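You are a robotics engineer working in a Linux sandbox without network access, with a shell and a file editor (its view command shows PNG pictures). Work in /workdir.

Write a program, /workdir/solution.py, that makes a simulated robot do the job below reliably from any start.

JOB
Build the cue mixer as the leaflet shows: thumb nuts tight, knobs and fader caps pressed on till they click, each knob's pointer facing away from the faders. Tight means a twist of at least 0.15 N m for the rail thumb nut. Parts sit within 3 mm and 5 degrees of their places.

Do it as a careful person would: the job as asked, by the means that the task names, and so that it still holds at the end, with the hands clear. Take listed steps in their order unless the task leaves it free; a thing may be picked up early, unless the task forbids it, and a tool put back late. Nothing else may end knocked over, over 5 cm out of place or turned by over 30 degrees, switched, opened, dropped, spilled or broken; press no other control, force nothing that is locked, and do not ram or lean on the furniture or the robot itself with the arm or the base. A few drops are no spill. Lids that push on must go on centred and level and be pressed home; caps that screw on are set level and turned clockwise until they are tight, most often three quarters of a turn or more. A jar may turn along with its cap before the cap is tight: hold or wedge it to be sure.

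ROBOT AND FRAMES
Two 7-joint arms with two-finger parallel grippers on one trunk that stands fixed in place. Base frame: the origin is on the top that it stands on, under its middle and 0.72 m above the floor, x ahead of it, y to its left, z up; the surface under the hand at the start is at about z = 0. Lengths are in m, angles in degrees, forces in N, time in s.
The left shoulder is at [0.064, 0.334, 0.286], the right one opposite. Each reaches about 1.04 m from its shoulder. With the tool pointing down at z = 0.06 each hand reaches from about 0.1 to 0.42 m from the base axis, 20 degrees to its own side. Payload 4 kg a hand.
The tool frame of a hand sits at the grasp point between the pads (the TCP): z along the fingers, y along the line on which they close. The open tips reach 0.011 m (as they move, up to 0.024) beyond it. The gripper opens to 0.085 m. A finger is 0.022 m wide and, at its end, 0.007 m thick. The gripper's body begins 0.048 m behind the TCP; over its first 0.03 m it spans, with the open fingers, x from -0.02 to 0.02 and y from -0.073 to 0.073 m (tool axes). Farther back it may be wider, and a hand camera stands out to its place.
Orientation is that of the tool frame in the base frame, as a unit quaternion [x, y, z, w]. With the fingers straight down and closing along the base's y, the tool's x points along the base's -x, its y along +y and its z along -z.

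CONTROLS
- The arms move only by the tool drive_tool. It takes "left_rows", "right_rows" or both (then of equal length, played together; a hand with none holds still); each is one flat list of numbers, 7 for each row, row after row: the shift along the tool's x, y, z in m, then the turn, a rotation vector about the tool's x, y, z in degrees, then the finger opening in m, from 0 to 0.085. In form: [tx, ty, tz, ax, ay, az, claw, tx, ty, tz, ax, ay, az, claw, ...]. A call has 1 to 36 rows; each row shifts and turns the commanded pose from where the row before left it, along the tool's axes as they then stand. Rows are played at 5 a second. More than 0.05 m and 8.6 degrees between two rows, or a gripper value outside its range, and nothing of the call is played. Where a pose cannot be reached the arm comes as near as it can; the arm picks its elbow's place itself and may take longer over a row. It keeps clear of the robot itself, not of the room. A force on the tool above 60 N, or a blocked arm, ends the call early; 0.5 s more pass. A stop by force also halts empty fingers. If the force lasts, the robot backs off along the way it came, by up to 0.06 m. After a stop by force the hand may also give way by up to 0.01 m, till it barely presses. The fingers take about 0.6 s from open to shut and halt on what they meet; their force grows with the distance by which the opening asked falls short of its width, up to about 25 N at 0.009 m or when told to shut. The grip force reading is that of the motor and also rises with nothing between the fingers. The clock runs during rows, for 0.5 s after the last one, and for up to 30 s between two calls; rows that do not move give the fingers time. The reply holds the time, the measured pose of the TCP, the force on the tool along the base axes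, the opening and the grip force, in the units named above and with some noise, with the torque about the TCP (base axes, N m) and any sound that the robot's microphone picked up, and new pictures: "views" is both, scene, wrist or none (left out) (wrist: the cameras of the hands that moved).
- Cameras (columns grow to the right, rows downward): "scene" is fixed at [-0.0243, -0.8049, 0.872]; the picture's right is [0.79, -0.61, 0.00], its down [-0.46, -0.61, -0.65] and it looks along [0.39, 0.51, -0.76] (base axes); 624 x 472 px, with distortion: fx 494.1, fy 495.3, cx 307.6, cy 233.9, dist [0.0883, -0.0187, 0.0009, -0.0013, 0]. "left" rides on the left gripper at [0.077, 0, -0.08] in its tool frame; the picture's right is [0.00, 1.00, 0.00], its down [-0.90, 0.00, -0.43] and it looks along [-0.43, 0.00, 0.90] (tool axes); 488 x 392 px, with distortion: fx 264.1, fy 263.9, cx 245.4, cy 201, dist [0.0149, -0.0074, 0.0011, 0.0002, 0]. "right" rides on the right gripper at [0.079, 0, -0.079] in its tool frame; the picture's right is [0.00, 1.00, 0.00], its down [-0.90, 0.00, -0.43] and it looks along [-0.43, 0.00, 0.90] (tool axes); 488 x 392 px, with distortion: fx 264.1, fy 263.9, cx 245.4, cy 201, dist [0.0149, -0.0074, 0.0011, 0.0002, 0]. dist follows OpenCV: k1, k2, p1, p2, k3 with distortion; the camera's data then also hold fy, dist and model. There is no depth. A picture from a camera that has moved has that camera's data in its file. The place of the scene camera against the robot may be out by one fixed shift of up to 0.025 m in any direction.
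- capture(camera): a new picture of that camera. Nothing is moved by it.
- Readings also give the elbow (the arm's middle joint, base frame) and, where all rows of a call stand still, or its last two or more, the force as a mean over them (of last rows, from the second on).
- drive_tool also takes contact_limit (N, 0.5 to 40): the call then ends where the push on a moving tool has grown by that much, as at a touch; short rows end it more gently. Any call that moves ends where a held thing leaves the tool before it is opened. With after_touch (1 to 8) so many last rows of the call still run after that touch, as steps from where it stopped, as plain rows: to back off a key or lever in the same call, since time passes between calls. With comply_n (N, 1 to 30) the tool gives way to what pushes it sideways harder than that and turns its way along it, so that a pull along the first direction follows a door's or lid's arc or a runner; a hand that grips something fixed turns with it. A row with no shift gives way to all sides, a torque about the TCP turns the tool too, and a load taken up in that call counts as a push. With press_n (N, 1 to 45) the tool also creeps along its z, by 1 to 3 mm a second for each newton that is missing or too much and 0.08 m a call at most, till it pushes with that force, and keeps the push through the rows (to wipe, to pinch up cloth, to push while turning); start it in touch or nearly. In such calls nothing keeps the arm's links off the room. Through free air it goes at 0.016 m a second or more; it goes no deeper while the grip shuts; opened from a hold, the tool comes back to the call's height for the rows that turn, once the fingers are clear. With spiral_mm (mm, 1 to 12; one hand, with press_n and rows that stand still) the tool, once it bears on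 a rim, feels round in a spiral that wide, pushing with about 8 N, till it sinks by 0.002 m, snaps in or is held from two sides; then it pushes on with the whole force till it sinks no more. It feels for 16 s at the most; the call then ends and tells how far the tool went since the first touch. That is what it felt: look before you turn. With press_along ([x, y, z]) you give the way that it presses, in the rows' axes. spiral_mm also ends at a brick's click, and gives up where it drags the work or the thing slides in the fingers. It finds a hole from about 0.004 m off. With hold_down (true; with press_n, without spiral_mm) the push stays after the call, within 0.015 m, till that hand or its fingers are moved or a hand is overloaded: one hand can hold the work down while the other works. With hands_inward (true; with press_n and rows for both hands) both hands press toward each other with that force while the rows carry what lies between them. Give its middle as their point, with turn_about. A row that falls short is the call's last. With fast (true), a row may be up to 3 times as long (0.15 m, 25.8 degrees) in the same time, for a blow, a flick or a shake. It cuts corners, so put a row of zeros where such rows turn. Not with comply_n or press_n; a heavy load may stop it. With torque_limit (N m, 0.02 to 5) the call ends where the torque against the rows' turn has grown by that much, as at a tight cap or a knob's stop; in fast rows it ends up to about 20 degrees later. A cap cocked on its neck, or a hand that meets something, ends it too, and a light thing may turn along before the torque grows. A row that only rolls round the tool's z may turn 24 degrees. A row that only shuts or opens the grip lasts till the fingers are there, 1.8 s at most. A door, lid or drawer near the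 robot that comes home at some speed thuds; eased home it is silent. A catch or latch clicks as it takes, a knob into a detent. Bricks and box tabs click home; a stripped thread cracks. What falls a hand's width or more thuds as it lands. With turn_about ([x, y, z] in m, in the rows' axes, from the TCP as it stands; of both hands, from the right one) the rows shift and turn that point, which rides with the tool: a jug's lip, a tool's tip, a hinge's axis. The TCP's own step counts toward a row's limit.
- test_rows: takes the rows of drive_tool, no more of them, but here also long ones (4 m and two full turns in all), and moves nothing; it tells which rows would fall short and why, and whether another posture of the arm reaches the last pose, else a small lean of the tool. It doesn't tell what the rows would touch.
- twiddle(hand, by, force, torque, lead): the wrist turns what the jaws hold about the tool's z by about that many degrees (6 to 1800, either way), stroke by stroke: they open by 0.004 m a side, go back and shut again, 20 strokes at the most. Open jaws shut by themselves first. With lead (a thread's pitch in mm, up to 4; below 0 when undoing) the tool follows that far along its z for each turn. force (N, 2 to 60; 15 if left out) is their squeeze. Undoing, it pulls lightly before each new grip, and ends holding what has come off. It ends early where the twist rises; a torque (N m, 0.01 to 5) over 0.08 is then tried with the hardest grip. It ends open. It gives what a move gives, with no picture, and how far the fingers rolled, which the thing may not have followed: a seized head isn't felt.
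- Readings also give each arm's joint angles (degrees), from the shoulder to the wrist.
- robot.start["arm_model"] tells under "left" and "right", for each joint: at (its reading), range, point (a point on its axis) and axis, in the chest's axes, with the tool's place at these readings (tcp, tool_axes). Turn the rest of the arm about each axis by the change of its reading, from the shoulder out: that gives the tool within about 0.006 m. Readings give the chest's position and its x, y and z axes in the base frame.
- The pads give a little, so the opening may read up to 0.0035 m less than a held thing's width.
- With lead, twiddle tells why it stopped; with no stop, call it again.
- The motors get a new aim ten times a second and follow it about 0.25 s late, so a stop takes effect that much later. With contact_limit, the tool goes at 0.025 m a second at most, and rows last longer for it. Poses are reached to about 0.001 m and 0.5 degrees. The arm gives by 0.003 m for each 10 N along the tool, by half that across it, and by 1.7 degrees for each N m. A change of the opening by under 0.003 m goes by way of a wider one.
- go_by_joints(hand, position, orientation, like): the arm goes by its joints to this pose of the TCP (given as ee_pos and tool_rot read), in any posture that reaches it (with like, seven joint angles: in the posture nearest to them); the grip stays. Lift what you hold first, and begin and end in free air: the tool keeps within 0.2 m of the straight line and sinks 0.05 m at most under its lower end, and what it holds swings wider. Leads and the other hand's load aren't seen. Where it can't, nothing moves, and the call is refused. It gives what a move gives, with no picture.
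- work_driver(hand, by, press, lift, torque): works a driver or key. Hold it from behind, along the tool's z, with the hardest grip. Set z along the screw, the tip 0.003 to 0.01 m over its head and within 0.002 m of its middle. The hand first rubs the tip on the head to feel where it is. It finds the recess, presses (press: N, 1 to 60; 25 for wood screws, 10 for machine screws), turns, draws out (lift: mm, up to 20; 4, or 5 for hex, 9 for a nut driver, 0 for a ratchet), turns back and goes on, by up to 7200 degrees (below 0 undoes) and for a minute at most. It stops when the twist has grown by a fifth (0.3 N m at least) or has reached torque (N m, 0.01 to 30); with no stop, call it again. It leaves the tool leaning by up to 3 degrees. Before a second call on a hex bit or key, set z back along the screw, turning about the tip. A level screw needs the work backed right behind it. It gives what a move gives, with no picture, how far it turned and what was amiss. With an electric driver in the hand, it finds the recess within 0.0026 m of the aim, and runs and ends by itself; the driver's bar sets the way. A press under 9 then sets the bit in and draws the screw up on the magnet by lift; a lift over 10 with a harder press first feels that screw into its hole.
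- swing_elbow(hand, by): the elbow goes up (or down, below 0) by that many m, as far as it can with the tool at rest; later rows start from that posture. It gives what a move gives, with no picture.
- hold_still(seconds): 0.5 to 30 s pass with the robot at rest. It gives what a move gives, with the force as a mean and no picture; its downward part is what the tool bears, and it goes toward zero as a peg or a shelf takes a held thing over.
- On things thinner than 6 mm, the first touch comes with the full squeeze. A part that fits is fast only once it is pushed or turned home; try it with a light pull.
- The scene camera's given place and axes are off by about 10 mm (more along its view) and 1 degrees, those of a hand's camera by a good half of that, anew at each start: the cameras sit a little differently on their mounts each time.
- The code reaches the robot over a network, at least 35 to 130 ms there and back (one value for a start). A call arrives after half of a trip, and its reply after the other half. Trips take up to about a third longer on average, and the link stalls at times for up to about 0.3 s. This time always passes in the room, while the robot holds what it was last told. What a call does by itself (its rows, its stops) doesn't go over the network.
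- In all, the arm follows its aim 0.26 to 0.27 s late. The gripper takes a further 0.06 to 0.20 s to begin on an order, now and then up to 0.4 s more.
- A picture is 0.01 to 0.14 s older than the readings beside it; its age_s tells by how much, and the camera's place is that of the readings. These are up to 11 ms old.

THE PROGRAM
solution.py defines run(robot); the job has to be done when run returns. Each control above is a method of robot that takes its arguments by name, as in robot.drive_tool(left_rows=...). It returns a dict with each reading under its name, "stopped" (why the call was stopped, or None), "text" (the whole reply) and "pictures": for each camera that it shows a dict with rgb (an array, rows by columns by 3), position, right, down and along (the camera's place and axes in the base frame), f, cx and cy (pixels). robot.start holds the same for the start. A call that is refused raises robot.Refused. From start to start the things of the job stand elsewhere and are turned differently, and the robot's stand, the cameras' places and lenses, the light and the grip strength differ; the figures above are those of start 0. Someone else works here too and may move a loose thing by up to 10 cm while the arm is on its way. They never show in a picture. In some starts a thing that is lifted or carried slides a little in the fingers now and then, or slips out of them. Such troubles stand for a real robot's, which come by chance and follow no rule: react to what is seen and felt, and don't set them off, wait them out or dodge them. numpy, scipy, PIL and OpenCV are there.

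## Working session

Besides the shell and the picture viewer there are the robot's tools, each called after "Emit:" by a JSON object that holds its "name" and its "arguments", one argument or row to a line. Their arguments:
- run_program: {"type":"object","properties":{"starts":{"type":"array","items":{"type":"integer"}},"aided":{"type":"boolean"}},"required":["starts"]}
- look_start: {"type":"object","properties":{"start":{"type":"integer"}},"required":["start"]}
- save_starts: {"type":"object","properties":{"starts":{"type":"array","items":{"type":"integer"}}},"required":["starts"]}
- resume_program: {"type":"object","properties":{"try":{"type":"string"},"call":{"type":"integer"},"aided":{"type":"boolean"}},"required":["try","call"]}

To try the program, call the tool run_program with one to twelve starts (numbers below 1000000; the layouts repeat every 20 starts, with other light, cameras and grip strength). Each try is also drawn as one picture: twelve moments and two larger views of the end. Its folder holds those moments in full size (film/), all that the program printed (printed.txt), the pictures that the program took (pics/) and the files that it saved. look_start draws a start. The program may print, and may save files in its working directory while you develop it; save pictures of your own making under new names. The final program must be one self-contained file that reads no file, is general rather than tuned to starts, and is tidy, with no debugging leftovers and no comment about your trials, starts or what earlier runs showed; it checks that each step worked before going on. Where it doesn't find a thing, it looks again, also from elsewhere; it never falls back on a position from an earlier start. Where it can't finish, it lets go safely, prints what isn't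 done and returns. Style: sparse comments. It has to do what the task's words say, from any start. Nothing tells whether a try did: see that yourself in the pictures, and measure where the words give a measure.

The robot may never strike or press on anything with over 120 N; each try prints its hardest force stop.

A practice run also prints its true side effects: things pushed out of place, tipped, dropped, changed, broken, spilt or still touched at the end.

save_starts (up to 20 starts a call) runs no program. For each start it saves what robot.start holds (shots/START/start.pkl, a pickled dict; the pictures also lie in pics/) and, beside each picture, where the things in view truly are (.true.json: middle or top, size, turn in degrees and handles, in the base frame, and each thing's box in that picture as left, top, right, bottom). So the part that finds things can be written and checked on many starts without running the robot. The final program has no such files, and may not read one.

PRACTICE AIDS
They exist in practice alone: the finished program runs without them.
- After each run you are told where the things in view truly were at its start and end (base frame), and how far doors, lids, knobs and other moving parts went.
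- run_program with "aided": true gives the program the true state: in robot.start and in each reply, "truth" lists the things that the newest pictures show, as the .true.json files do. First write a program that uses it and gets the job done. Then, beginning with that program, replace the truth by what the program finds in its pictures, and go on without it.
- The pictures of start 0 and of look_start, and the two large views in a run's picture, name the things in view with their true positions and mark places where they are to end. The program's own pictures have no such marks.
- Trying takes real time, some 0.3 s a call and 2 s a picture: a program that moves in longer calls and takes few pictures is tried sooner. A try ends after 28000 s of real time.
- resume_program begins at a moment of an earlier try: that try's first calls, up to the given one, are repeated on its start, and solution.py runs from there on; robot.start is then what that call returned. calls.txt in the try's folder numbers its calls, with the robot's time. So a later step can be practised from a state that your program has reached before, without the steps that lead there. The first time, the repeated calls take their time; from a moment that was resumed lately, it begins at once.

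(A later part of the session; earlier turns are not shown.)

```bash
cd /workdir && cat src/a_geom.py src/b_vision.py
```

```text
"""Builds the cue mixer with two arms. Lengths are in mm, angles in degrees, poses are 4x4 matrices."""
import itertools

import cv2
import numpy as np
from scipy import ndimage
from scipy.optimize import least_squares
from scipy.spatial import cKDTree
from scipy.spatial.transform import Rotation

HANDS = ("left", "right")
SIDE = {"left": 1, "right": -1}
UP = np.array([0.0, 0.0, 1.0])
norm = np.linalg.norm


# ---------------------------------------------------------------- geometry

def pose(xyz=(0, 0, 0), yaw=0.0, pitch=0.0, roll=0.0):
    xyz = np.asarray(xyz, float)
    angles = np.stack(np.broadcast_arrays(yaw, pitch, roll, xyz[..., 0])[:3], -1)
    T = np.zeros(angles.shape[:-1] + (4, 4))
    turns = Rotation.from_euler("ZYX", angles.reshape(-1, 3), degrees=True).as_matrix()
    T[..., :3, :3] = turns.reshape(angles.shape[:-1] + (3, 3))
    T[..., :3, 3] = xyz
    T[..., 3, 3] = 1
    return T


def downward(xyz, yaw, lean=0.0):
    """Tool pose with its camera side toward yaw; a positive lean raises that side."""
    return pose(xyz, yaw, -np.asarray(lean, float), 180)


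def inv(T):
    return np.linalg.inv(T)


def apply(T, X):
    X = np.asarray(X, float)
    if X.ndim == 1:
        return T[..., :3, :3] @ X + T[..., :3, 3]
    return X @ np.swapaxes(T[..., :3, :3], -1, -2) + T[..., None, :3, 3]


def shifted(T, by):
    return pose(by) @ T


def nudged(T, step):
    """T after a shift and a turn (a rotation vector) along its own axes."""
    D = np.eye(4)
    D[:3, :3] = cv2.Rodrigues(np.radians(step[3:6]))[0]
    D[:3, 3] = step[:3]
    return T @ D


def unit(v):
    return v / np.maximum(norm(v, axis=-1, keepdims=True), 1e-9)


def wrap(angle):
    return (angle + 180) % 360 - 180


def azimuth(v):
    return np.degrees(np.arctan2(v[..., 1], v[..., 0]))


def heading(angle):
    a = np.radians(angle)
    return np.stack([np.cos(a), np.sin(a), 0 * a], -1)


def angle_between(a, b):
    return np.degrees(np.arccos(np.clip((unit(a) * unit(b)).sum(-1), -1, 1)))


def turn_between(A, B):
    trace = (A[..., :3, :3] * B[..., :3, :3]).sum((-1, -2))
    return np.degrees(np.arccos(np.clip((trace - 1) / 2, -1, 1)))


def grid(*axes):
    return np.stack(np.meshgrid(*axes, indexing="ij"), -1).reshape(-1, len(axes)).astype(float)


# ---------------------------------------------------------------- arm and gripper

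SHOULDER = {h: np.array([60.0, 330.0 * SIDE[h], 286.0]) for h in HANDS}
UPPER_ARM, FOREARM, WRIST = 420.8, 314.3, 309.5
JOINT_SIGNS = {"left": [-1, 1, 1, 1, 1, 1, 1], "right": [1, 1, -1, 1, -1, 1, -1]}
JOINT_LOW = np.array([-150, -60, -1, 12, -120, -113, -160])
JOINT_HIGH = np.array([95, 110, 1, 142.5, 120, 113, 160])


def joints(hand, T):
    """Elbow-up joint angles for tool poses."""
    w = T[..., :3, 3] - WRIST * T[..., :3, 2] - SHOULDER[hand]
    reach = norm(w, axis=-1)
    bend = np.arccos(np.clip((reach ** 2 - UPPER_ARM ** 2 - FOREARM ** 2) / (2 * UPPER_ARM * FOREARM), -1, 1))
    lift = np.arccos(w[..., 2] / reach) - np.arctan2(FOREARM * np.sin(bend), UPPER_ARM + FOREARM * np.cos(bend))
    forearm = pose(yaw=azimuth(w), pitch=np.degrees(lift + bend))
    M = np.swapaxes(forearm, -1, -2) @ T
    flip = np.where(M[..., 0, 2] < 0, -1, 1)
    wrist = [np.arctan2(flip * M[..., 1, 2], flip * M[..., 0, 2]), flip * np.arccos(np.clip(M[..., 2, 2], -1, 1)),
             np.arctan2(-flip * M[..., 2, 1], flip * M[..., 2, 0])]
    return np.degrees(np.stack([np.radians(azimuth(w)), lift, 0 * lift, bend] + wrist, -1)) * JOINT_SIGNS[hand]


def tool_at(hand, q):
    q = (q * JOINT_SIGNS[hand]).T
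    elbow = pose(SHOULDER[hand], q[0], q[1]) @ pose(UPPER_ARM * UP, q[2], q[3])
    return elbow @ pose(FOREARM * UP, q[4], q[5]) @ pose(WRIST * UP, q[6] + 180)


def slack(hand, T):
    """Degrees left to the nearest joint limit; below zero where the pose is out of reach."""
    q = joints(hand, T)
    return np.delete(np.minimum(q - JOINT_LOW, JOINT_HIGH - q), 2, -1).min(-1)


def fingertip(opening):
    return float(np.interp(opening, [0, 18, 30, 50, 85], [24.0, 24.3, 23.6, 20.9, 11.0]))


def gripper_boxes(opening, shut=None):
    """Low and high corners, in the tool frame, of the fingers as they go from opening to shut, and of the hand."""
    y, inner, tip = opening / 2, (opening if shut is None else shut) / 2, fingertip(opening)
    half = np.array([[(-11, inner, tip - 40), (11, y + 7.5, tip)],
                     [(-10, inner + 5, tip - 46), (10, y + 13, tip - 10)],
                     [(-15, 0, -48), (15, min(y + 38, 73), tip - 45)],
                     [(-20, 0, -78), (20, 60 + 0.3 * y, -48)]])
    rest = [[(-40, -62, -110), (40, 62, -78)], [(40, -28, -115), (105, 28, -66)], [(-46, -46, -350), (76, 46, -110)]]
    return np.concatenate([half, np.sort(half * [1, -1, 1], axis=1), rest])


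def corners(low, high):
    return grid(*zip(low, high))


def straight(A, B, step=40.0):
    """Poses from after A up to B."""
    count = max(1, int(np.ceil(max(norm(B[:3, 3] - A[:3, 3]) / step, turn_between(A, B) / 8))))
    D = inv(A) @ B
    whole = np.r_[D[:3, 3], Rotation.from_matrix(D[:3, :3]).as_rotvec(degrees=True)]
    return [nudged(A, whole * i / count) for i in range(1, count + 1)]


# ---------------------------------------------------------------- pictures

class Mount:
    """Correction of a hand camera's reported pose, and the colour in which it shows the table."""

    def __init__(self):
        self.shift = np.zeros(3)
        self.offset = np.zeros(6)
        self.table_colour = np.zeros(3)


class View:
    def __init__(self, hand, reply, mount):
        pic = reply["pictures"][hand]
        self.hand, self.mount, self.rgb = hand, mount, np.ascontiguousarray(pic["rgb"], np.uint8)
        self.focal, self.middle = np.array([pic["f"], pic.get("fy", pic["f"])]), np.array([pic["cx"], pic["cy"]])
        self.dist = np.array(pic.get("dist", np.zeros(5)), float)
        self.size = np.array(self.rgb.shape[1::-1])
        self.reported = pose(1000 * np.array(pic["position"]))
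        self.reported[:3, :3] = Rotation.from_matrix(np.transpose([pic["right"], pic["down"], pic["along"]])).as_matrix()
        self.tool, self.opening = tool_reading(reply, hand), 1000 * reply[hand + "_opening"]
        self.update()

    def place(self):
        self.T = nudged(shifted(self.reported, -self.mount.shift), self.mount.offset)
        self.eye = self.T[:3, 3]

    def update(self):
        """Applies the mount's correction and masks the gripper."""
        self.place()
        clear = np.zeros(self.rgb.shape[:2], np.uint8)
        clear[3:-3, 3:-3] = 1
        for box in gripper_boxes(self.opening)[:8]:
            self.blank(clear, apply(self.tool, corners(*box)), 2 if self.mount.offset.any() else 24)
        self.clear = clear

    def blank(self, mask, X, border):
        if ((X - self.eye) @ self.T[:3, 2]).min() > 5:
            hull = cv2.convexHull(np.clip(self.project(X), -5000, 5000).round().astype(np.int32))
            cv2.fillConvexPoly(mask, hull, 0)
            cv2.polylines(mask, [hull], True, 0, 2 * border + 1)

    def project(self, X):
        Y = (X - self.eye) @ self.T[:3, :3]
        depth = np.maximum(Y[..., 2], 1e-3)
        x, y = Y[..., 0] / depth, Y[..., 1] / depth
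        a, b = np.clip(x, -1.1, 1.1), np.clip(y, -1.1, 1.1)
        r = a * a + b * b
        k1, k2, p1, p2, k3 = self.dist
        gain = 1 + r * (k1 + r * (k2 + r * k3))
        bent = [x * gain + 2 * p1 * a * b + p2 * (r + 2 * a * a), y * gain + p1 * (r + 2 * b * b) + 2 * p2 * a * b]
        return np.stack(bent, -1) * self.focal + self.middle

    def lookup(self, image, uv):
        at = np.clip(uv, 0, self.size - 1).round().astype(int)
        return image[at[..., 1], at[..., 0]]

    def shows(self, X):
        return self.lookup(self.clear, self.project(X)) > 0

    def sample(self, uv):
        """Colours at a 2-D array of pixel positions."""
        return cv2.remap(self.rgb.astype(np.float32), np.clip(uv, -9, 999).astype(np.float32), None, cv2.INTER_CUBIC,
                         borderMode=cv2.BORDER_REPLICATE).clip(0)

    def scale(self, X):
        """Pixels for each mm at a point."""
        return self.focal[0] / max((X - self.eye) @ self.T[:3, 2], 30.0)


def tool_reading(reply, hand):
    T = pose(1000 * np.array(reply[hand + "_ee_pos"]))
    T[:3, :3] = Rotation.from_quat(reply[hand + "_tool_rot"]).as_matrix()
    return T


def log_colour(rgb):
    return np.log(rgb.astype(np.float32) + 10)


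# ---------------------------------------------------------------- shapes of the things

RIM, EDGE, HOLE, LIGHT_LINE, DARK_LINE = range(5)
TINTS = {"red": (1, -0.8, -0.2), "orange": (1, -0.6, -0.4), "blue": (-0.8, -0.2, 1), "black": (-0.5, -0.4, 0.3),
         "brass": (0.6, 0.5, -1.2), "cream": (1.0, -0.6, 0.5), "green": (-1.6, 1.9, -0.3), "yellow": (0.3, 1, -1.2),
         "grey": (-0.2, -1.6, 2.1), "steel": (-0.5, -0.8, 1.7), "wood": (1.2, -0.6, -0.6), "paper": (1.5, -1.6, 0.6)}


def line(a, b, kind=EDGE, count=8, facing=UP):
    """Rows of point, direction, facing and kind. A RIM runs anticlockwise round its tinted side."""
    a, b = np.array(a, float), np.array(b, float)
    points = a + (np.arange(count)[:, None] + 0.5) / count * (b - a)
    return np.c_[points, np.tile(np.r_[unit(b - a), facing, kind], (count, 1))]


def ring(centre, radius, count=32):
    return centre + radius * heading(np.arange(count) * 360 / count)


def circle(centre, radius, kind=EDGE, count=10, facing=UP):
    along = heading(np.arange(count) * 360 / count + 90)
    return np.c_[ring(centre, radius, count), along, np.tile(np.r_[facing, kind], (count, 1))]


def block(low, high, step=6.0):
    """Points on the faces of a box."""
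    X = grid(*[np.linspace(a, b, int(np.ceil((b - a) / step)) + 1) for a, b in zip(low, high)])
    return X[((X == low) | (X == high)).any(1)]


def lathe(profile, count=32):
    return np.concatenate([ring((0, 0, z), r, count) for r, z in profile])


class Shape:
    """hull: corners of the tinted convex body; marks: lines on it; solid: points on its whole surface.

    Of a shiny box only the upper face shows the tint, as its sides mirror the ground."""

    def __init__(self, hull, marks, solid, samples=32, shiny=False):
        self.hull, self.solid, self.samples, self.shiny = hull, np.concatenate(solid), samples, shiny
        self.marks = np.concatenate(marks) if marks else np.zeros((0, 10))
        self.radius = norm(self.solid, axis=1).max()

    def edges(self, view, T):
        """Model points that should lie on edges in the view, their pixels, image normals and kinds."""
        m = self.marks
        m = m[(unit(apply(inv(T), view.eye) - m[:, :3]) * m[:, 6:9]).sum(1) > 0.35]
        X, ahead, kind = m[:, :3], m[:, :3] + 0.2 * m[:, 3:6], m[:, 9]
        if self.hull is not None:
            hull = self.hull[np.argsort(np.sign(self.hull) @ T[2, :3])[4:]] if self.shiny else self.hull
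            uv = view.project(apply(T, hull))
            loop = cv2.convexHull(uv.astype(np.float32), clockwise=True, returnPoints=False)[:, 0]
            loop = np.r_[loop, loop[0]]
            run = np.r_[0, np.cumsum(norm(np.diff(uv[loop], axis=0), axis=1))]
            at = np.interp((np.arange(self.samples) + 0.5) / self.samples * run[-1], run, np.arange(len(run)))
            i = np.minimum(at.astype(int), len(loop) - 2)
            side = hull[loop[i + 1]] - hull[loop[i]]
            rim = hull[loop[i]] + (at - i)[:, None] * side
            X, ahead, kind = np.r_[X, rim], np.r_[ahead, rim + 0.2 * unit(side)], np.r_[kind, np.full(len(rim), RIM)]
        uv = view.project(apply(T, X))
        along = unit(view.project(apply(T, ahead)) - uv)
        return X, uv, along[:, ::-1] * [-1, 1], kind


STUDS = grid([-104, 104], [82, -82])
BAYS = (-66, -22, 22, 66)


def frame_shapes():
    """The frame by the marks that stay in view all through the job, and by all that it shows while it is empty."""
    trim = [line((100, -92.75, 38.6), (-100, -92.75, 38.6), RIM, 20), line((-100, -98.95, 38.6), (100, -98.95, 38.6), RIM, 20),
            line((-100, 100.05, 37.8), (100, 100.05, 37.8), EDGE, 16)]
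    bare = [circle((x, y, 41.3), 7.25) for x, y in STUDS] + [line((x, -12, 12), (x, 43, 12), LIGHT_LINE) for x in BAYS]
    for s in (-1, 1):
        trim += [line((s * 117.55, s * 66, 38.3), (s * 117.55, -s * 66, 38.3), RIM, 16),
                 line((s * 128, -s * 90, 38.3), (s * 128, s * 90, 38.3), RIM, 16)]
        bare += [line((s * 86.55, -65, 37.7), (s * 86.55, 65, 37.7), count=14),
                 line((-80, s * 71.35, 38), (80, s * 71.35, 38), count=14)]
    body = block((-128, -101, 3), (128, 101, 39), 7)
    solid = [body[body[:, 2] > 3]] + [lathe([(3, 50), (3, 59)], 6) + (x, y, 0) for x, y in STUDS]
    return Shape(None, trim, solid), Shape(None, trim + bare, solid)


FRAME_TRIM, BARE_FRAME = frame_shapes()
STRIP_SHAPE = Shape(corners((-21.3, -89.85, 6.15), (21.3, 89.85, 7.1)),
                    [line((0, -69, 7.2), (0, -56, 7.2), DARK_LINE, 4), line((0, -38, 7.2), (0, -26, 7.2), DARK_LINE, 4)],
                    [block((-21.5, -90, 5), (21.5, 90, 7.1)), block((-18, -70, -22), (18, 70, 4), 9),
                     block((-7, -12, 7), (7, 0, 21.5), 5), block((-4, -48, 7), (4, -46, 16)),
                     block((-3, 19, 7), (3, 25, 20.5)), block((-3, 54, 7), (3, 60, 20.5))], 64)
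RAIL_SHAPE = Shape(corners((-113.7, -7.8, -3.9), (113.7, 7.8, 3.9)),
                   [circle((x, 0, 4.3 * s), 3.45, HOLE, 10, s * UP) for x in (-104, 104) for s in (-1, 1)],
                   [block((-114, -8, -4.5), (114, 8, 4.5))], 72, shiny=True)
NUT_SHAPE = Shape(lathe([(6, -7.3), (10.9, -3.5), (10.9, 7.3)]),
                  [circle((0, 0, 7.5 * s), 3.2, HOLE, 12, s * UP) for s in (-1, 1)]
                  + [circle((0, 0, 7.4), 10.8, count=14), circle((0, 0, -7.4), 6, count=14, facing=-UP)],
                  [lathe([(6, -7.5), (10.9, -3.5), (10.9, 2), (10.9, 7.5), (4, 7.5)], 16)])
KNOB_SHAPE = Shape(lathe([(9.3, -8.9), (9.3, -6), (8.4, 8.65)]), [], [lathe([(9.2, -9), (9.2, 0), (9.2, 9), (3, 9)], 16)])
CAP_SHAPE = Shape(corners((-7.9, -10.9, -6.65), (7.9, 10.9, 6.1)), [line((-6, 0, 7.4), (6, 0, 7.4), LIGHT_LINE)],
                  [block((-8, -11, -7), (8, 11, 7), 5)])
LEAFLET_LEAN = 29.5
LEAFLET = Shape(apply(pose(pitch=LEAFLET_LEAN), corners((0, -215, 0), (0, 215, 300))), [],
                [apply(pose(pitch=LEAFLET_LEAN), block((0, -218, 0), (0, 218, 305), 12))], 60)


# ---------------------------------------------------------------- fitting shapes to pictures

def edge_maps(view, tint, low, high, spread):
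    """For 16 directions, how clearly the tint falls off that way, within a window of the picture."""
    window = np.s_[low[1]:high[1], low[0]:high[0]]
    f = cv2.GaussianBlur(log_colour(view.rgb[window]) @ np.float32(tint), (0, 0), 0.9)
    gx, gy = cv2.Sobel(f, -1, 1, 0) / -8, cv2.Sobel(f, -1, 0, 1) / -8
    size = np.hypot(gx, gy) + 1e-6
    strength = size / (size + 0.05)
    kernel = cv2.getStructuringElement(cv2.MORPH_ELLIPSE, (2 * spread + 1,) * 2)
    maps = np.array([cv2.dilate(strength * np.clip((gx * c + gy * s) / size, 0, 1) ** 6, kernel)
                     for c, s, _ in heading(np.arange(16) * 22.5).astype(np.float32)])
    maps[:, view.clear[window] == 0] = 0.25
    return maps


def search(shape, tint, views, centres, turns, step, keep=4):
    """The best distinct poses among all the centres and turns, each with the share of its outline that is seen."""
    middle = centres.mean(0)
    scores = np.zeros((len(turns), len(centres)), np.float32)
    for view in views:
        at = view.project(centres)
        reach = 1.6 * shape.radius * view.scale(middle) + 4
        low = np.clip(at.min(0) - reach, 0, view.size - 8).astype(int)
        high = np.clip(at.max(0) + reach, low + 8, view.size).astype(int)
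        pad = int(min(2 * reach, 120))
        maps = edge_maps(view, tint, low, high, int(0.6 * step * view.scale(middle)))
        maps = np.pad(maps, ((0, 0), (pad, pad), (pad, pad)), constant_values=0.25)
        stride = np.array([1, maps.shape[2]])
        moves = (at - view.project(middle)).round().astype(int) @ stride
        for i, turn in enumerate(turns):
            _, uv, normal, kind = shape.edges(view, shifted(turn, middle))
            way = (azimuth(normal) / 22.5).round().astype(int) % 16
            start = (way * maps[0].size + (uv - low + pad).round().astype(int) @ stride)[kind == RIM]
            if len(start):
                scores[i] += maps.take(start[:, None] + moves, mode="clip").mean(0)
    where, best = scores.argmax(1), scores.max(1) / len(views)
    found = []
    for i in np.argsort(-best):
        T = shifted(turns[i], centres[where[i]])
        if all(turn_between(T, U) > 25 or norm(T[:3, 3] - U[:3, 3]) > 4 * step for _, U in found):
            found.append((best[i], T))
            if len(found) == keep:
                break
    return found


def measure(shape, tint, view, T, window, fine):
    """Looks along the normals of the model's edges. Gives model points, pixels found, normals and weights."""
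    X, uv, normal, kind = shape.edges(view, T)
    use = (view.lookup(view.clear, uv) > 0) & (fine | (kind == RIM))
    X, uv, normal, kind = X[use], uv[use], normal[use], kind[use, None]
    if not len(X):
        return X, uv, normal, np.zeros(0)
    steps = np.arange(-window - 3, window + 3.01, 0.25)
    colours = view.sample(uv[:, None] + steps[:, None] * normal[:, None])
    response = fall = -4 * ndimage.gaussian_filter1d(log_colour(colours) @ tint, 3.2, axis=1, order=1)
    if fine:
        grey = colours.mean(2)
        level = grey.mean(1, keepdims=True)
        slope = 4 * norm(ndimage.gaussian_filter1d(colours, 2.4, axis=1, order=1), axis=2) / (level + 10)
        ridge = -60 * ndimage.gaussian_filter1d(grey - level, 4.5, axis=1, order=2) / (level + 10)
        rising = np.gradient(grey, axis=1) > 0
        response = np.select([kind == RIM, kind == EDGE, kind == HOLE, kind == LIGHT_LINE],
                             [slope * np.clip(0.4 + fall / 0.04, 0, 1), slope, slope * rising, ridge], -ridge)
    response, steps = response[:, 12:-12], steps[12:-12]
    inner = response[:, 1:-1]
    peaks = np.where((inner >= response[:, :-2]) & (inner > response[:, 2:]), inner, 0)
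    k = (peaks / (1 + (steps[1:-1] / window) ** 2)).argmax(1)
    rows = np.arange(len(k))
    a, b, c = response[rows, k], response[rows, k + 1], response[rows, k + 2]
    offset = steps[k + 1] + np.clip(0.125 * (a - c) / np.minimum(a - 2 * b + c, -1e-9), -0.25, 0.25)
    return X, uv + offset[:, None] * normal, normal, np.clip(peaks[rows, k] / 0.05 - 0.3, 0, 1)


def refine(shape, tint, views, T, windows=(5, 3, 2, 1.5, 1.5), free=(30,) * 6, axes=np.eye(4)):
    """Fits a pose to the edges in the views. free: how far it is expected to be off, along and about the axes.

    Gives the pose and the share of the model's edges that agree with the pictures."""
    pivot = shifted(axes, T[:3, 3] - axes[:3, 3])
    start, moved, quality = inv(pivot) @ T, np.zeros(6), 0.0
    prior = np.diag(0.25 / np.square(free))
    for window in windows:
        found = [measure(shape, tint, view, T, window, window <= 2) for view in views]
        weight = np.concatenate([f[3] for f in found])
        if weight.sum() < 5:
            return T, 0.0
        poses = np.array([nudged(pivot, moved + d) @ start for d in np.r_[np.zeros((1, 6)), 0.01 * np.eye(6)]])
        errors = np.hstack([((view.project(apply(poses, X)) - uv) * normal).sum(-1)
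                            for view, (X, uv, normal, _) in zip(views, found)])
        error, J, step = errors[0], (errors[1:] - errors[0]).T / 0.01, np.zeros(6)
        for softness in (window, window / 2, window / 4, window / 4):
            w = weight / (1 + ((error + J @ step) / softness) ** 2)
            step = -np.linalg.solve((J.T * w) @ J + prior, (J.T * w) @ error + prior @ moved)
        moved += step
        T = nudged(pivot, moved) @ start
        quality = float(np.mean(weight * np.exp(-((error + J @ step) / 0.8) ** 2)))
    return T, quality


def find_frame(views):
    """The frame's pose from the view that shows it best, or None."""
    best = (0.5, None)
    for view in views:
        along = view.T[:3, 2]
        below = view.eye - along * (view.eye[2] - 38) / along[2]
        centres = grid(np.arange(-330, 331, 8), np.arange(-330, 331, 8), [-38]) + below
        centres = centres[view.shows(centres + 38 * UP)]
        found = search(FRAME_TRIM, TINTS["wood"], [view], centres, pose(yaw=np.arange(0, 360, 4)), 8, 1)
        best = max([best] + found, key=lambda fit: fit[0])
    return best[1]


def level(T, z):
    return pose([T[0, 3], T[1, 3], z], azimuth(T[:3, 0]))


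def calibrate(views, frame):
    """Fits the hand cameras' mounts and the frame's pose to pictures of the bare frame."""
    mounts = {view.hand: view.mount for view in views}
    for hand, mount in mounts.items():
        own = [view for view in views if view.hand == hand]
        A = np.concatenate([np.c_[view.reported[:3, :3], np.eye(3)] for view in own] + [0.05 * np.eye(6)[3:]])
        b = np.concatenate([view.reported[:3, 3] - view.tool[:3, 3] for view in own] + [np.zeros(3)])
        mount.shift = np.linalg.lstsq(A, b, rcond=None)[0][3:]
    used, found = [], []
    for view in views:
        view.place()
        if view.shows(apply(frame, FRAME_TRIM.marks[:, :3])).mean() > 0.55:
            near = frame[:3, 3] + grid(np.arange(-36, 37, 3), np.arange(-36, 37, 3), [0])
            turns = pose(yaw=azimuth(frame[:3, 0]) + np.arange(-3, 4))
            T = search(FRAME_TRIM, TINTS["wood"], [view], near, turns, 8, 1)[0][1]
            T, quality = refine(BARE_FRAME, TINTS["wood"], [view], T, (9, 6, 4, 3, 2, 1.5), (30, 30, 15, 1, 1, 5))
            if quality > 0.36:
                used.append(view)
                found.append(measure(BARE_FRAME, TINTS["wood"], view, T, 1.5, True))

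    def errors(x):
        for i, mount in enumerate(mounts.values()):
            mount.offset = x[3 + 6 * i:9 + 6 * i]
        T, out = pose([x[0], x[1], 0], x[2]), [x[3:] * np.tile([0.03] * 3 + [0.3] * 3, len(mounts))]
        for view, (X, uv, normal, weight) in zip(used, found):
            view.place()
            out.append(weight * ((view.project(apply(T, X)) - uv) * normal).sum(1))
        return np.concatenate(out)

    x = np.concatenate([frame[:2, 3], [azimuth(frame[:3, 0])]] + [mount.offset for mount in mounts.values()])
    for softness in (3, 0.4, 0.2):
        x = least_squares(errors, x, loss="soft_l1" if softness > 1 else "cauchy", f_scale=softness, max_nfev=25).x
        errors(x)
        frame = pose([x[0], x[1], 0], x[2])
        found = [measure(BARE_FRAME, TINTS["wood"], view, frame, 1.5, True) for view in used]
    for view in views:
        view.update()
    return frame
```

```bash
cd /workdir && cat src/c_world.py
```

```text
# ---------------------------------------------------------------- colours

# Log of red over green, of blue over green and of green, each less the table's.
PAINTS = {"table": [(0, 0, 0.1), (0, 0, -0.4), (0, 0.01, -0.9)],
          "board": [(0.23, -0.28, 0.15), (0.27, -0.34, -0.3), (0.13, -0.16, -0.1), (0.22, -0.25, -0.8)],
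          "grey": [(0.055, 0.1, 0.15), (0.055, 0.1, -0.2), (0, 0.15, 0.55)],
          "black": [(0.06, 0.08, -0.7), (0.05, 0.06, -1.4), (0.15, -0.05, -1.2)],
          "cream": [(0.11, -0.08, 0.33), (0.04, -0.04, 0.55)],
          "paper": [(0.13, 0.03, 0.2)],
          "green": [(-0.34, -0.33, -0.05), (-0.2, -0.2, 0.2)],
          "yellow": [(0.22, -0.68, 0.25), (0.32, -0.65, -0.5), (0.1, -0.42, 0.45), (0.2, -0.5, -0.9)],
          "orange": [(0.62, -0.45, -0.3), (0.5, -0.35, 0.1), (0.65, -0.4, -1)],
          "red": [(0.85, -0.03, -0.7), (0.45, 0.02, -0.1)],
          "blue": [(-0.27, 0.5, -0.5), (-0.1, 0.4, 0.1)]}
LABELS = list(PAINTS)
SHOWS_AS = {"brass": ["yellow", "cream"], "steel": ["grey"], "black": ["black", "grey"], "ground": ["table", "board"],
            "print": ["paper", "cream"], "any": LABELS[2:]}


def chroma(rgb):
    r, g, b = np.moveaxis(log_colour(rgb), -1, 0)
    return np.stack([r - g, b - g, g], -1)


def table_colour(views):
    """The commonest bright colour in the views."""
    C = np.concatenate([chroma(cv2.blur(v.rgb, (5, 5))[::4, ::4])[v.clear[::4, ::4] > 0] for v in views])
    C = C[C[:, 2] > np.percentile(C[:, 2], 90) - 0.5]
    counts, a, b = np.histogram2d(C[:, 0], C[:, 1], bins=120, range=[(-0.6, 0.6), (-0.8, 0.4)])
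    i, j = np.unravel_index(ndimage.gaussian_filter(counts, 1).argmax(), counts.shape)
    return np.median(C[norm(C[:, :2] - [a[i], b[j]], axis=1) < 0.05], 0)


def paint_of(view, rgb):
    """The nearest paint to each of a 2-D array of colours."""
    weights = np.float32([1, 1, 0.03])
    paints = np.float32([paint for name in LABELS for paint in PAINTS[name]])
    owners = np.uint8([i for i, name in enumerate(LABELS) for _ in PAINTS[name]])
    return np.array([owners[(2 * row @ (paints * weights).T - paints ** 2 @ weights).argmax(1)]
                     for row in chroma(rgb) - np.float32(view.mount.table_colour)])


def paint_labels(view):
    labels = paint_of(view, cv2.GaussianBlur(view.rgb, (0, 0), 0.7))
    green = np.ascontiguousarray(view.rgb[..., 1])
    labels[counts_as("ground")[labels] & (green < 0.55 * cv2.medianBlur(green, 31))] = LABELS.index("black")
    return labels


def counts_as(colour):
    return np.array([name in SHOWS_AS.get(colour, [colour]) for name in LABELS])


def share_showing(colour, views, X):
    hits = [counts_as(colour)[paint_of(v, v.sample(v.project(X)[None]))[0]][v.shows(X)] for v in views]
    return np.concatenate(hits + [[False]]).mean()


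class Mosaic:
    """What share of the views show each colour over each cell of the table. Known things are left out."""

    CELL = 4.0
    CORNER = np.array([-220.0, -1100.0])
    SIZE = (330, 550)

    def __init__(self, views):
        self.views = views
        self.labels = [(paint_labels(view) + 1) * view.clear for view in views]
        self.cache = {}

    @classmethod
    def point(cls, cells, z):
        xy = cls.CORNER + cls.CELL * np.asarray(cells)
        return np.concatenate([xy, np.full(xy.shape[:-1] + (1,), z)], -1)

    @classmethod
    def cell(cls, X):
        at = np.clip(((X[..., :2] - cls.CORNER) / cls.CELL).round().astype(int), 0, np.array(cls.SIZE) - 1)
        return at[..., 0], at[..., 1]

    def leave_out(self, X, border=1):
        for view, labels in zip(self.views, self.labels):
            view.blank(labels, X, border)

    def share(self, colour, z):
        """The share of the views that show the colour, and how many views see the cell."""
        if z not in self.cache:
            X = self.point(np.moveaxis(np.indices(self.SIZE), 0, -1), z)
            self.cache = {z: [view.lookup(np.arange(view.clear.size, dtype=np.int32).reshape(view.clear.shape),
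                                          view.project(X)) for view in self.views]}
        found = np.array([labels.take(at) for labels, at in zip(self.labels, self.cache[z])])
        seen = (found > 0).sum(0).astype(np.float32)
        return np.r_[False, counts_as(colour)][found].sum(0).astype(np.float32) / np.maximum(seen, 1), seen

    def contrast(self, share, length, width, yaws, apart=1):
        """How much more of the share lies in a rectangle than round it, at its best yaw."""
        reach = int((length / 2 + 16) / self.CELL)
        X = grid(*[np.arange(-reach, reach + 1) * self.CELL] * 2, [0])
        maps = []
        for yaw in yaws:
            out = (abs(apply(pose(yaw=-yaw), X)[:, :2]) - [length / 2, width / 2]).max(1).reshape(2 * reach + 1, -1)
            inside, around = out <= 0, (out > 7) & (out <= 15)
            maps.append(cv2.filter2D(share, -1, np.float32(inside / inside.sum() - apart * around / around.sum())))
        return np.max(maps, 0), np.asarray(yaws)[np.argmax(maps, 0)]

    def peaks(self, score, least, apart):
        found = []
        cells = np.argwhere((score > least) & (score >= ndimage.maximum_filter(score, 3)))
        for cell in sorted(cells, key=lambda c: -score[tuple(c)]):
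            if all(norm(cell - other) * self.CELL > apart for other in found):
                found.append(cell)
        return [tuple(cell) for cell in found]


# ---------------------------------------------------------------- parts and their places

class Kind:
    """hold: middle of what the fingers pinch; depth: how far the tips go past it; widths: across its y and x;
    spins: turns about z that leave it the same; entry: how far over its seat it first meets the mixer."""

    def __init__(self, name, shape, hold, depth, widths, spins=(0,), entry=0.0):
        self.name, self.shape, self.hold, self.depth = name, shape, np.array(hold, float), depth
        self.widths, self.spins, self.entry = widths, np.array(spins, float), entry
        self.round = widths[0] == widths[1]
        self.small = shape.radius < 20


FRAME = Kind("frame", BARE_FRAME, (0, 0, 32), 8, (None, 4.5))
STRIP = Kind("strip", STRIP_SHAPE, (0, -6, 14), 5, (12, 14), entry=24)
RAIL = Kind("rail", RAIL_SHAPE, (0, 0, 0), 2.7, (16, None), (0, 180), 18)
NUT = Kind("thumb nut", NUT_SHAPE, (0, 0, 2), 4.5, (21.7, 21.7), range(0, 360, 30), 9)
KNOB = Kind("knob", KNOB_SHAPE, (0, 0, 0), 4, (18.4, 18.4), entry=11.2)
CAP = Kind("fader cap", CAP_SHAPE, (0, 0, 0), 4, (22, 16), (0, 180), 8)
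SMALL_KINDS = {"red": (KNOB, CAP), "blue": (KNOB, CAP), "black": (KNOB, CAP), "orange": (CAP,), "brass": (NUT,)}


class Thing:
    """A loose part. A small one has no kind until it has been looked at closely."""

    def __init__(self, kind, colour, T, certainty=1.0):
        self.kind, self.colour, self.T, self.certainty, self.trouble = kind, colour, T, certainty, 0

    @property
    def middle(self):
        return self.T[:3, 3]

    def points(self):
        return apply(self.T, self.kind.shape.solid if self.kind else lathe([(13, -6), (13, 3), (13, 12), (4, 12)], 16))


class Slot:
    def __init__(self, kind, colour, xyz):
        self.kind, self.colour, self.T, self.done = kind, colour, pose(xyz), False

    def __str__(self):
        return f"{self.colour} {self.kind.name} at ({self.T[0, 3]:.0f}, {self.T[1, 3]:.0f})"


def leaflet_steps():
    """The places on the frame, in the leaflet's order."""
    knobs = ("red", "blue", "black")
    return ([Slot(STRIP, colour, (x, 0, 34)) for x, colour in zip(BAYS, ("cream", "green", "yellow", "grey"))]
            + [Slot(RAIL, "steel", (0, y, 45.4)) for y in (82, -82)]
            + [Slot(NUT, "brass", (x, y, 57.5)) for x, y in STUDS]
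            + [Slot(KNOB, colour, (x, y, 52)) for y in (57, 22) for x, colour in zip(BAYS, knobs)]
            + [Slot(CAP, colour, (x, -47, 49.5)) for x, colour in zip(BAYS, knobs + ("orange",))])


# ---------------------------------------------------------------- recognising parts

def line_contrast(views, T, X, across):
    """How much brighter each line of points X on the part's top is than its flanks, and how well the top is seen."""
    total, weight = np.zeros(len(X)), 0.0
    for view in views:
        middle = apply(T, X.mean((0, 1)))
        facing = unit(view.eye - middle) @ T[:3, 2] - 0.2
        if facing > 0 and view.shows(middle):
            on, a, b = (view.sample(view.project(apply(T, X + s * across[:, None]))).mean(2) for s in (0, 1, -1))
            level = 0.5 * np.exp(view.mount.table_colour[2]) + 0.5 * np.median(a + b) / 2
            total += facing * np.median(on - np.where(on > (a + b) / 2, np.maximum(a, b), np.minimum(a, b)), 1) / level
            weight += facing
    return total / max(weight, 1e-6), weight


def pointer_of(views, T):
    """The turn about a knob's axis that brings its y onto the pointer, the pointer's contrast, and the top's visibility."""
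    angles = np.arange(0, 360, 3.0)
    X = heading(angles + 90)[:, None] * np.linspace(2, 7, 7)[:, None] + 9.2 * UP
    contrast, seen = line_contrast(views, T, X, 2.6 * heading(angles))
    return angles[ndimage.gaussian_filter1d(contrast, 2, mode="wrap").argmax()], contrast.max(), seen


def markings(kind, views, T):
    """Evidence that the part's printed side and ends are the way round that T has them."""
    if kind is KNOB:
        _, contrast, seen = pointer_of(views, T)
        return seen * np.tanh((contrast - 0.07) / 0.07)
    if kind is CAP:
        contrast, seen = line_contrast(views, T, grid(np.linspace(-5, 5, 7), [0], [7.2])[None], 2.6 * heading([90]))
        return seen * np.tanh((contrast[0] - 0.05) / 0.07)
    if kind is STRIP:
        slot = grid([0], np.r_[-68:-53:2, -40:-26:2], [6.7])
        contrast, seen = line_contrast(views, T, slot[None], 4 * heading([0]))
        return -seen * contrast[0]
    return 0.0


def judge(kind, colour, views, T):
    """Refines a pose and gives it with a score of how well edges and colours agree."""
    shape = kind.shape
    T, quality = refine(shape, TINTS[colour], views, T, (3, 2, 1.5, 1.5) if kind.small else (7, 5, 3, 2, 1.5, 1.5))
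    middle = shape.hull.mean(0)
    inner = middle + np.concatenate([(shape.hull - middle) * k for k in (0.45, 0.6, 0.75)])
    painted = share_showing(colour, views, apply(T, inner))
    filled = 1.0 if kind.small else share_showing("any", views, apply(T, 0.8 * shape.solid[::7]))
    sunk = max(0.0, -2.5 - apply(T, shape.solid)[:, 2].min())
    return quality * min(1, painted / 0.5) * filled ** 2 / (1 + sunk / 3), T


def right_way_round(kind, colour, views, T):
    """Among the poses with the same outline, the one that the markings and the part's footing speak for."""
    body = pose(kind.shape.hull.mean(0) * (kind is not KNOB))
    twins = [T @ body @ pose(yaw=yaw, roll=roll) @ inv(body)
             for roll in (0, 180) for yaw in ((0, 180) if kind is STRIP else (0,))]
    options = []
    for twin in twins:
        score, twin = judge(kind, colour, views, twin)
        options.append((score + markings(kind, views, twin) + 0.1 * twin[2, 2], score, twin))
    _, score, T = max(options, key=lambda option: option[0])
    if kind is KNOB:
        T = T @ pose(yaw=pointer_of(views, T)[0])
    return score, T


def resting_turns(kind, yaws, flat):
    """Ways that a part may stand (flat), or lie and lean."""
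    if flat:
        return pose(yaw=[0.0] if kind.round else yaws)
    if kind.round:
        yaw, pitch = grid(np.arange(0, 360, 20), np.arange(22.5, 181 if kind is NUT else 91, 22.5)).T
        return pose(yaw=yaw, pitch=pitch) @ pose(yaw=-yaw)
    if kind is CAP:
        leans = [(0, r) for r in (-60, -30, 30, 60, 90)] + [(p, 0) for p in (-60, -30, 30, 60, 90)]
        return np.concatenate([pose(0 * UP, yaws, *lean) for lean in leans])
    if kind is STRIP:
        yaw, pitch, roll = grid(yaws, [-14, 0, 14], [-82, -50, -22, 0, 22, 50, 82]).T
        return pose(yaw=yaw, roll=pitch) @ pose(pitch=roll)
    return pose(0 * UP, *grid(yaws, [-16, -8, 0, 8, 16], [0, 45, 90, 135]).T)


def recognise(kinds, colour, views, near, reach, enough=0.72):
    """The best of the kinds within reach of a rough pose, as score, kind and pose."""
    best = (0.0, None, None)
    for flat in (True, False):
        for kind in kinds:
            step = 1.5 if kind.small else 4.0
            span = np.arange(-reach, reach + 0.1, step)
            centres = near[:3, 3] + grid(span, span, span[near[2, 3] + span > 3])
            yaws = np.arange(0, 180, 12.0) if kind.small else azimuth(near[:3, 0]) + np.arange(-12, 13, 3.0)
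            for _, T in search(kind.shape, TINTS[colour], views, centres, resting_turns(kind, yaws, flat), step):
                score, T = judge(kind, colour, views, T)
                if score > best[0]:
                    best = (score, kind, T)
        if best[0] > enough:
            break
    if best[0] < 0.2:
        return best
    score, T = right_way_round(best[1], colour, views, best[2])
    return score, best[1], T


def settled(kind, T):
    """The pose without the small errors that resting flat on the table or a board rules out."""
    up = T[2, :3]
    rests = [UP, -UP] + ([unit(up * [1, 1, 0])] if kind.round else list(heading([0, 90, 180, 270])))
    rest = max(rests, key=lambda r: r @ up)
    if angle_between(rest, up) < (9 if kind.small else 1.5):
        T = nudged(T, np.r_[0, 0, 0, unit(np.cross(rest, up)) * angle_between(rest, up)])
        foot = apply(T, kind.shape.solid)[:, 2].min()
        for ground in (0, BOARD):
            if abs(foot - ground) < 2:
                T = shifted(T, (ground - foot) * UP)
    return T


# ---------------------------------------------------------------- what is where

BOARD = 9.0
BULK_MARGINS = np.array([0, 0, 2, 4, 5, 5, 8])


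def fixed_points():
    """The arms' bases and the mast between them."""
    foot = [(r, 10) for r in range(0, 50, 10)]
    column = lathe(foot + [(52 if z < 190 else 72, z) for z in range(10, 390, 15)])
    mast = lathe(foot + [(52 if z < 95 else 30, z) for z in range(10, 760, 14)], 24)
    return [column + SHOULDER[hand] * [1, 1, 0] for hand in HANDS] + [mast, block((-130, -25, 95), (73, 25, 116), 10)]


class Obstacles:
    def __init__(self, points):
        self.points = np.concatenate(points)
        self.tree = cKDTree(self.points[self.points[:, 2] > BOARD + 0.5])

    def clearance(self, T, opening, shut=None):
        """The least room round the hand, up to 20 mm."""
        boxes = gripper_boxes(opening, shut)[[0, 1, 2, 3, 8, 9, 10]]
        up = T[2, :3] * [1, -np.sign(T[2, 1]), 1]
        room = T[2, 3] + (boxes * up).min(1).sum(1)
        X = apply(inv(T), self.points[self.points[:, 2] > room.min() - 28])
        X[:, 1] = abs(X[:, 1])
        X = X[(X[:, 1] < 100) & (abs(X[:, 0] - 30) < 105) & (X[:, 2] < 45)]
        if len(X):
            room = np.minimum(room, np.maximum(boxes[:, None, 0] - X, X - boxes[:, None, 1]).max(2).min(1))
        return min((room - BULK_MARGINS).min(), 20.0)

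    def distance(self, X):
        return min(self.tree.query(X, distance_upper_bound=40)[0].min(), 40.0)


class World:
    def __init__(self):
        self.frame = None
        self.slots = leaflet_steps()
        self.things, self.not_found = [], []
        self.fixed = fixed_points()
        self.leaflet, self.clutter = [], []
        self.top = self.table = self.boards = np.zeros(Mosaic.SIZE, bool)

    def mixer_points(self):
        return [apply(self.frame, FRAME.shape.solid)] + [apply(self.frame @ slot.T, slot.kind.shape.solid)
                                                         for slot in self.slots if slot.done]

    def obstacles(self, but=None):
        mixer = [] if self.frame is None or (but and but.kind is FRAME) else self.mixer_points()
        return Obstacles(self.fixed + self.leaflet + self.clutter + mixer + [Mosaic.point(np.argwhere(self.boards), BOARD)]
                         + [thing.points() for thing in self.things if thing is not but])

    def free_room(self, but=None):
        """For each cell, the distance to the nearest thing, board or table edge."""
        free = self.table.copy()
        free[Mosaic.cell(self.obstacles(but).points)] = False
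        return ndimage.distance_transform_edt(free) * Mosaic.CELL

    def short_of(self, colour):
        wanted = sum(slot.colour == colour and not slot.done for slot in self.slots)
        return max(0, wanted - sum(thing.colour == colour for thing in self.things))

    def take_stock(self, views):
        """Maps the table and all that lies on it anew."""
        mosaic = Mosaic(views)
        self.things = []
        self.find_leaflet(mosaic)
        table, seen = mosaic.share("table", 0)
        table = ndimage.binary_opening((table > 0.4) | (table * seen > 1.5), iterations=3)
        outline = cv2.convexHull(np.argwhere(table)[:, ::-1].astype(np.int32))
        self.top = cv2.fillConvexPoly(np.zeros(Mosaic.SIZE, np.uint8), outline, 1) > 0
        boards = np.zeros(Mosaic.SIZE, np.uint8)
        wood = ndimage.binary_opening((mosaic.share("board", BOARD)[0] > 0.5) & self.top)
        patches, count = ndimage.label(ndimage.binary_dilation(wood, iterations=7) & ~table)
        for i in range(1, count + 1):
            cells = np.argwhere(wood & (patches == i))
            if len(cells) > 400:
                cv2.fillConvexPoly(boards, cv2.convexHull(cells[:, ::-1].astype(np.int32)), 1)
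        self.boards = boards > 0
        self.clutter = []
        self.find_long_parts(mosaic)
        known = np.zeros(Mosaic.SIZE, bool)
        known[Mosaic.cell(self.obstacles().points)] = True
        known = ndimage.binary_fill_holes(ndimage.binary_dilation(known, iterations=7))
        unknown = ndimage.binary_opening(self.top & (seen > 0) & ~table & ~known, iterations=6)
        self.clutter = [Mosaic.point(np.argwhere(unknown[::3, ::3]) * 3, z) for z in (20, 60, 100, 135)]
        self.table = self.top & ~unknown
        self.find_small_parts(mosaic)

    def find_leaflet(self, mosaic):
        """Takes the place and turn with the most paper on the leaflet's face and the least round it."""
        heights = np.array([4, 50, 110, 180])
        evidence = []
        for z in heights:
            paper, seen = mosaic.share("print", z)
            evidence.append(np.sqrt(seen) * (1.3 * paper - 0.3 - mosaic.share("table", z)[0]))
        inside, around = grid([0], np.arange(-200, 201, 20), heights), grid([0], [-255, -235, 235, 255], heights)
        X = np.concatenate([inside, around, grid([-20], np.arange(-200, 201, 20), heights[:1])])
        X[:, 0] += 5 + X[:, 2] * np.tan(np.radians(LEAFLET_LEAN))
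        weights = np.where(np.arange(len(X)) < len(inside), 1.0, -1.0)
        best = (0.0, None)
        for yaw in range(-100, 101, 4):
            moves = (apply(pose(yaw=yaw), X)[:, :2] / -Mosaic.CELL).round().astype(int)
            score = sum(w * np.roll(evidence[i], by, (0, 1)) for w, i, by in zip(weights, heights.searchsorted(X[:, 2]), moves))
            if score.max() > best[0]:
                best = (score.max(), pose(Mosaic.point(np.unravel_index(score.argmax(), Mosaic.SIZE), 0), yaw))
        if best[1] is not None:
            T = refine(LEAFLET, TINTS["paper"], mosaic.views, best[1], (9, 6, 4, 3, 2), (20, 20, 0.01, 0.01, 0.01, 5))[0]
            self.leaflet = [apply(T, LEAFLET.solid)]

    def leave_out_known(self, mosaic, mixer=True):
        for X in self.leaflet + [thing.points() for thing in self.things] + (self.mixer_points() if mixer else []):
            mosaic.leave_out(X)
        for hand in HANDS:
            mosaic.leave_out(lathe([(48, 0), (48, 200)]) + SHOULDER[hand] * [1, 1, 0])

    def doubt(self, colour, at):
        """How often a close look there has not found a part of that colour."""
        return sum(c == colour and norm((at - where)[:2]) < 15 for c, where in self.not_found)

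    def find_long_parts(self, mosaic, z=30):
        self.leave_out_known(mosaic, z < 40)
        wanted = dict.fromkeys((slot.kind, slot.colour) for slot in self.slots[::-1] if not slot.kind.small)
        for own_colour, (kind, colour) in itertools.product((True, False), wanted):
            for _ in range(self.short_of(colour)):
                share = mosaic.share(colour if own_colour else "any", z)[0] * self.top
                score, yaws = mosaic.contrast(share, *((170, 36) if kind is STRIP else (220, 14)), range(0, 180, 6))
                best = (0.7 if own_colour else 0.5, None)
                for cell in mosaic.peaks(score, 0.25, 30)[:3]:
                    T = pose(Mosaic.point(cell, z - 4), yaws[cell] - 90 * (kind is STRIP))
                    views = sorted(mosaic.views, key=lambda v: angle_between(v.eye - T[:3, 3], UP) / 200
                                   - v.shows(apply(T, kind.shape.solid[::9])).mean())
                    quality, _, fit = recognise([kind], colour, views[:3], T, 20, 0.45)
                    merit = (score[cell] + quality) / (1 + 0.5 * self.doubt(colour, T[:3, 3]))
                    if merit > best[0]:
                        best = (merit, fit if quality > 0.4 else T)
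                    if merit > 1:
                        break
                if best[1] is not None:
                    self.things.append(Thing(kind, colour, best[1]))
                    mosaic.leave_out(self.things[-1].points())

    def find_small_parts(self, mosaic):
        taken = np.zeros(Mosaic.SIZE, bool)
        points = self.obstacles().points
        for X in self.leaflet + [points[(points[:, 2] > BOARD + 0.5) & (points[:, 2] < 90)]]:
            taken[Mosaic.cell(X)] = True
        taken = ndimage.binary_erosion(ndimage.binary_fill_holes(ndimage.binary_dilation(taken, iterations=4)), iterations=3)
        allowed = ndimage.binary_erosion(self.table, iterations=4) & ~taken
        allowed &= ndimage.uniform_filter(mosaic.share("ground", 9)[0], 15) > 0.25
        spots = []
        for z, colour in itertools.product((9, 18), SMALL_KINDS):
            share, seen = mosaic.share(colour, z)
            score = mosaic.contrast(share, 16, 16, [0], 2)[0] * allowed * seen / (seen + 0.3)
            spots += [(score[cell], colour, Mosaic.point(cell, z)) for cell in mosaic.peaks(score, 0.33, 17)]
        for score, colour, at in sorted(spots, key=lambda spot: -spot[0]):
            if self.doubt(colour, at) < 3 and all(norm((at - thing.middle)[:2]) > 17 for thing in self.things):
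                self.things.append(Thing(None, colour, pose(at), score))
```

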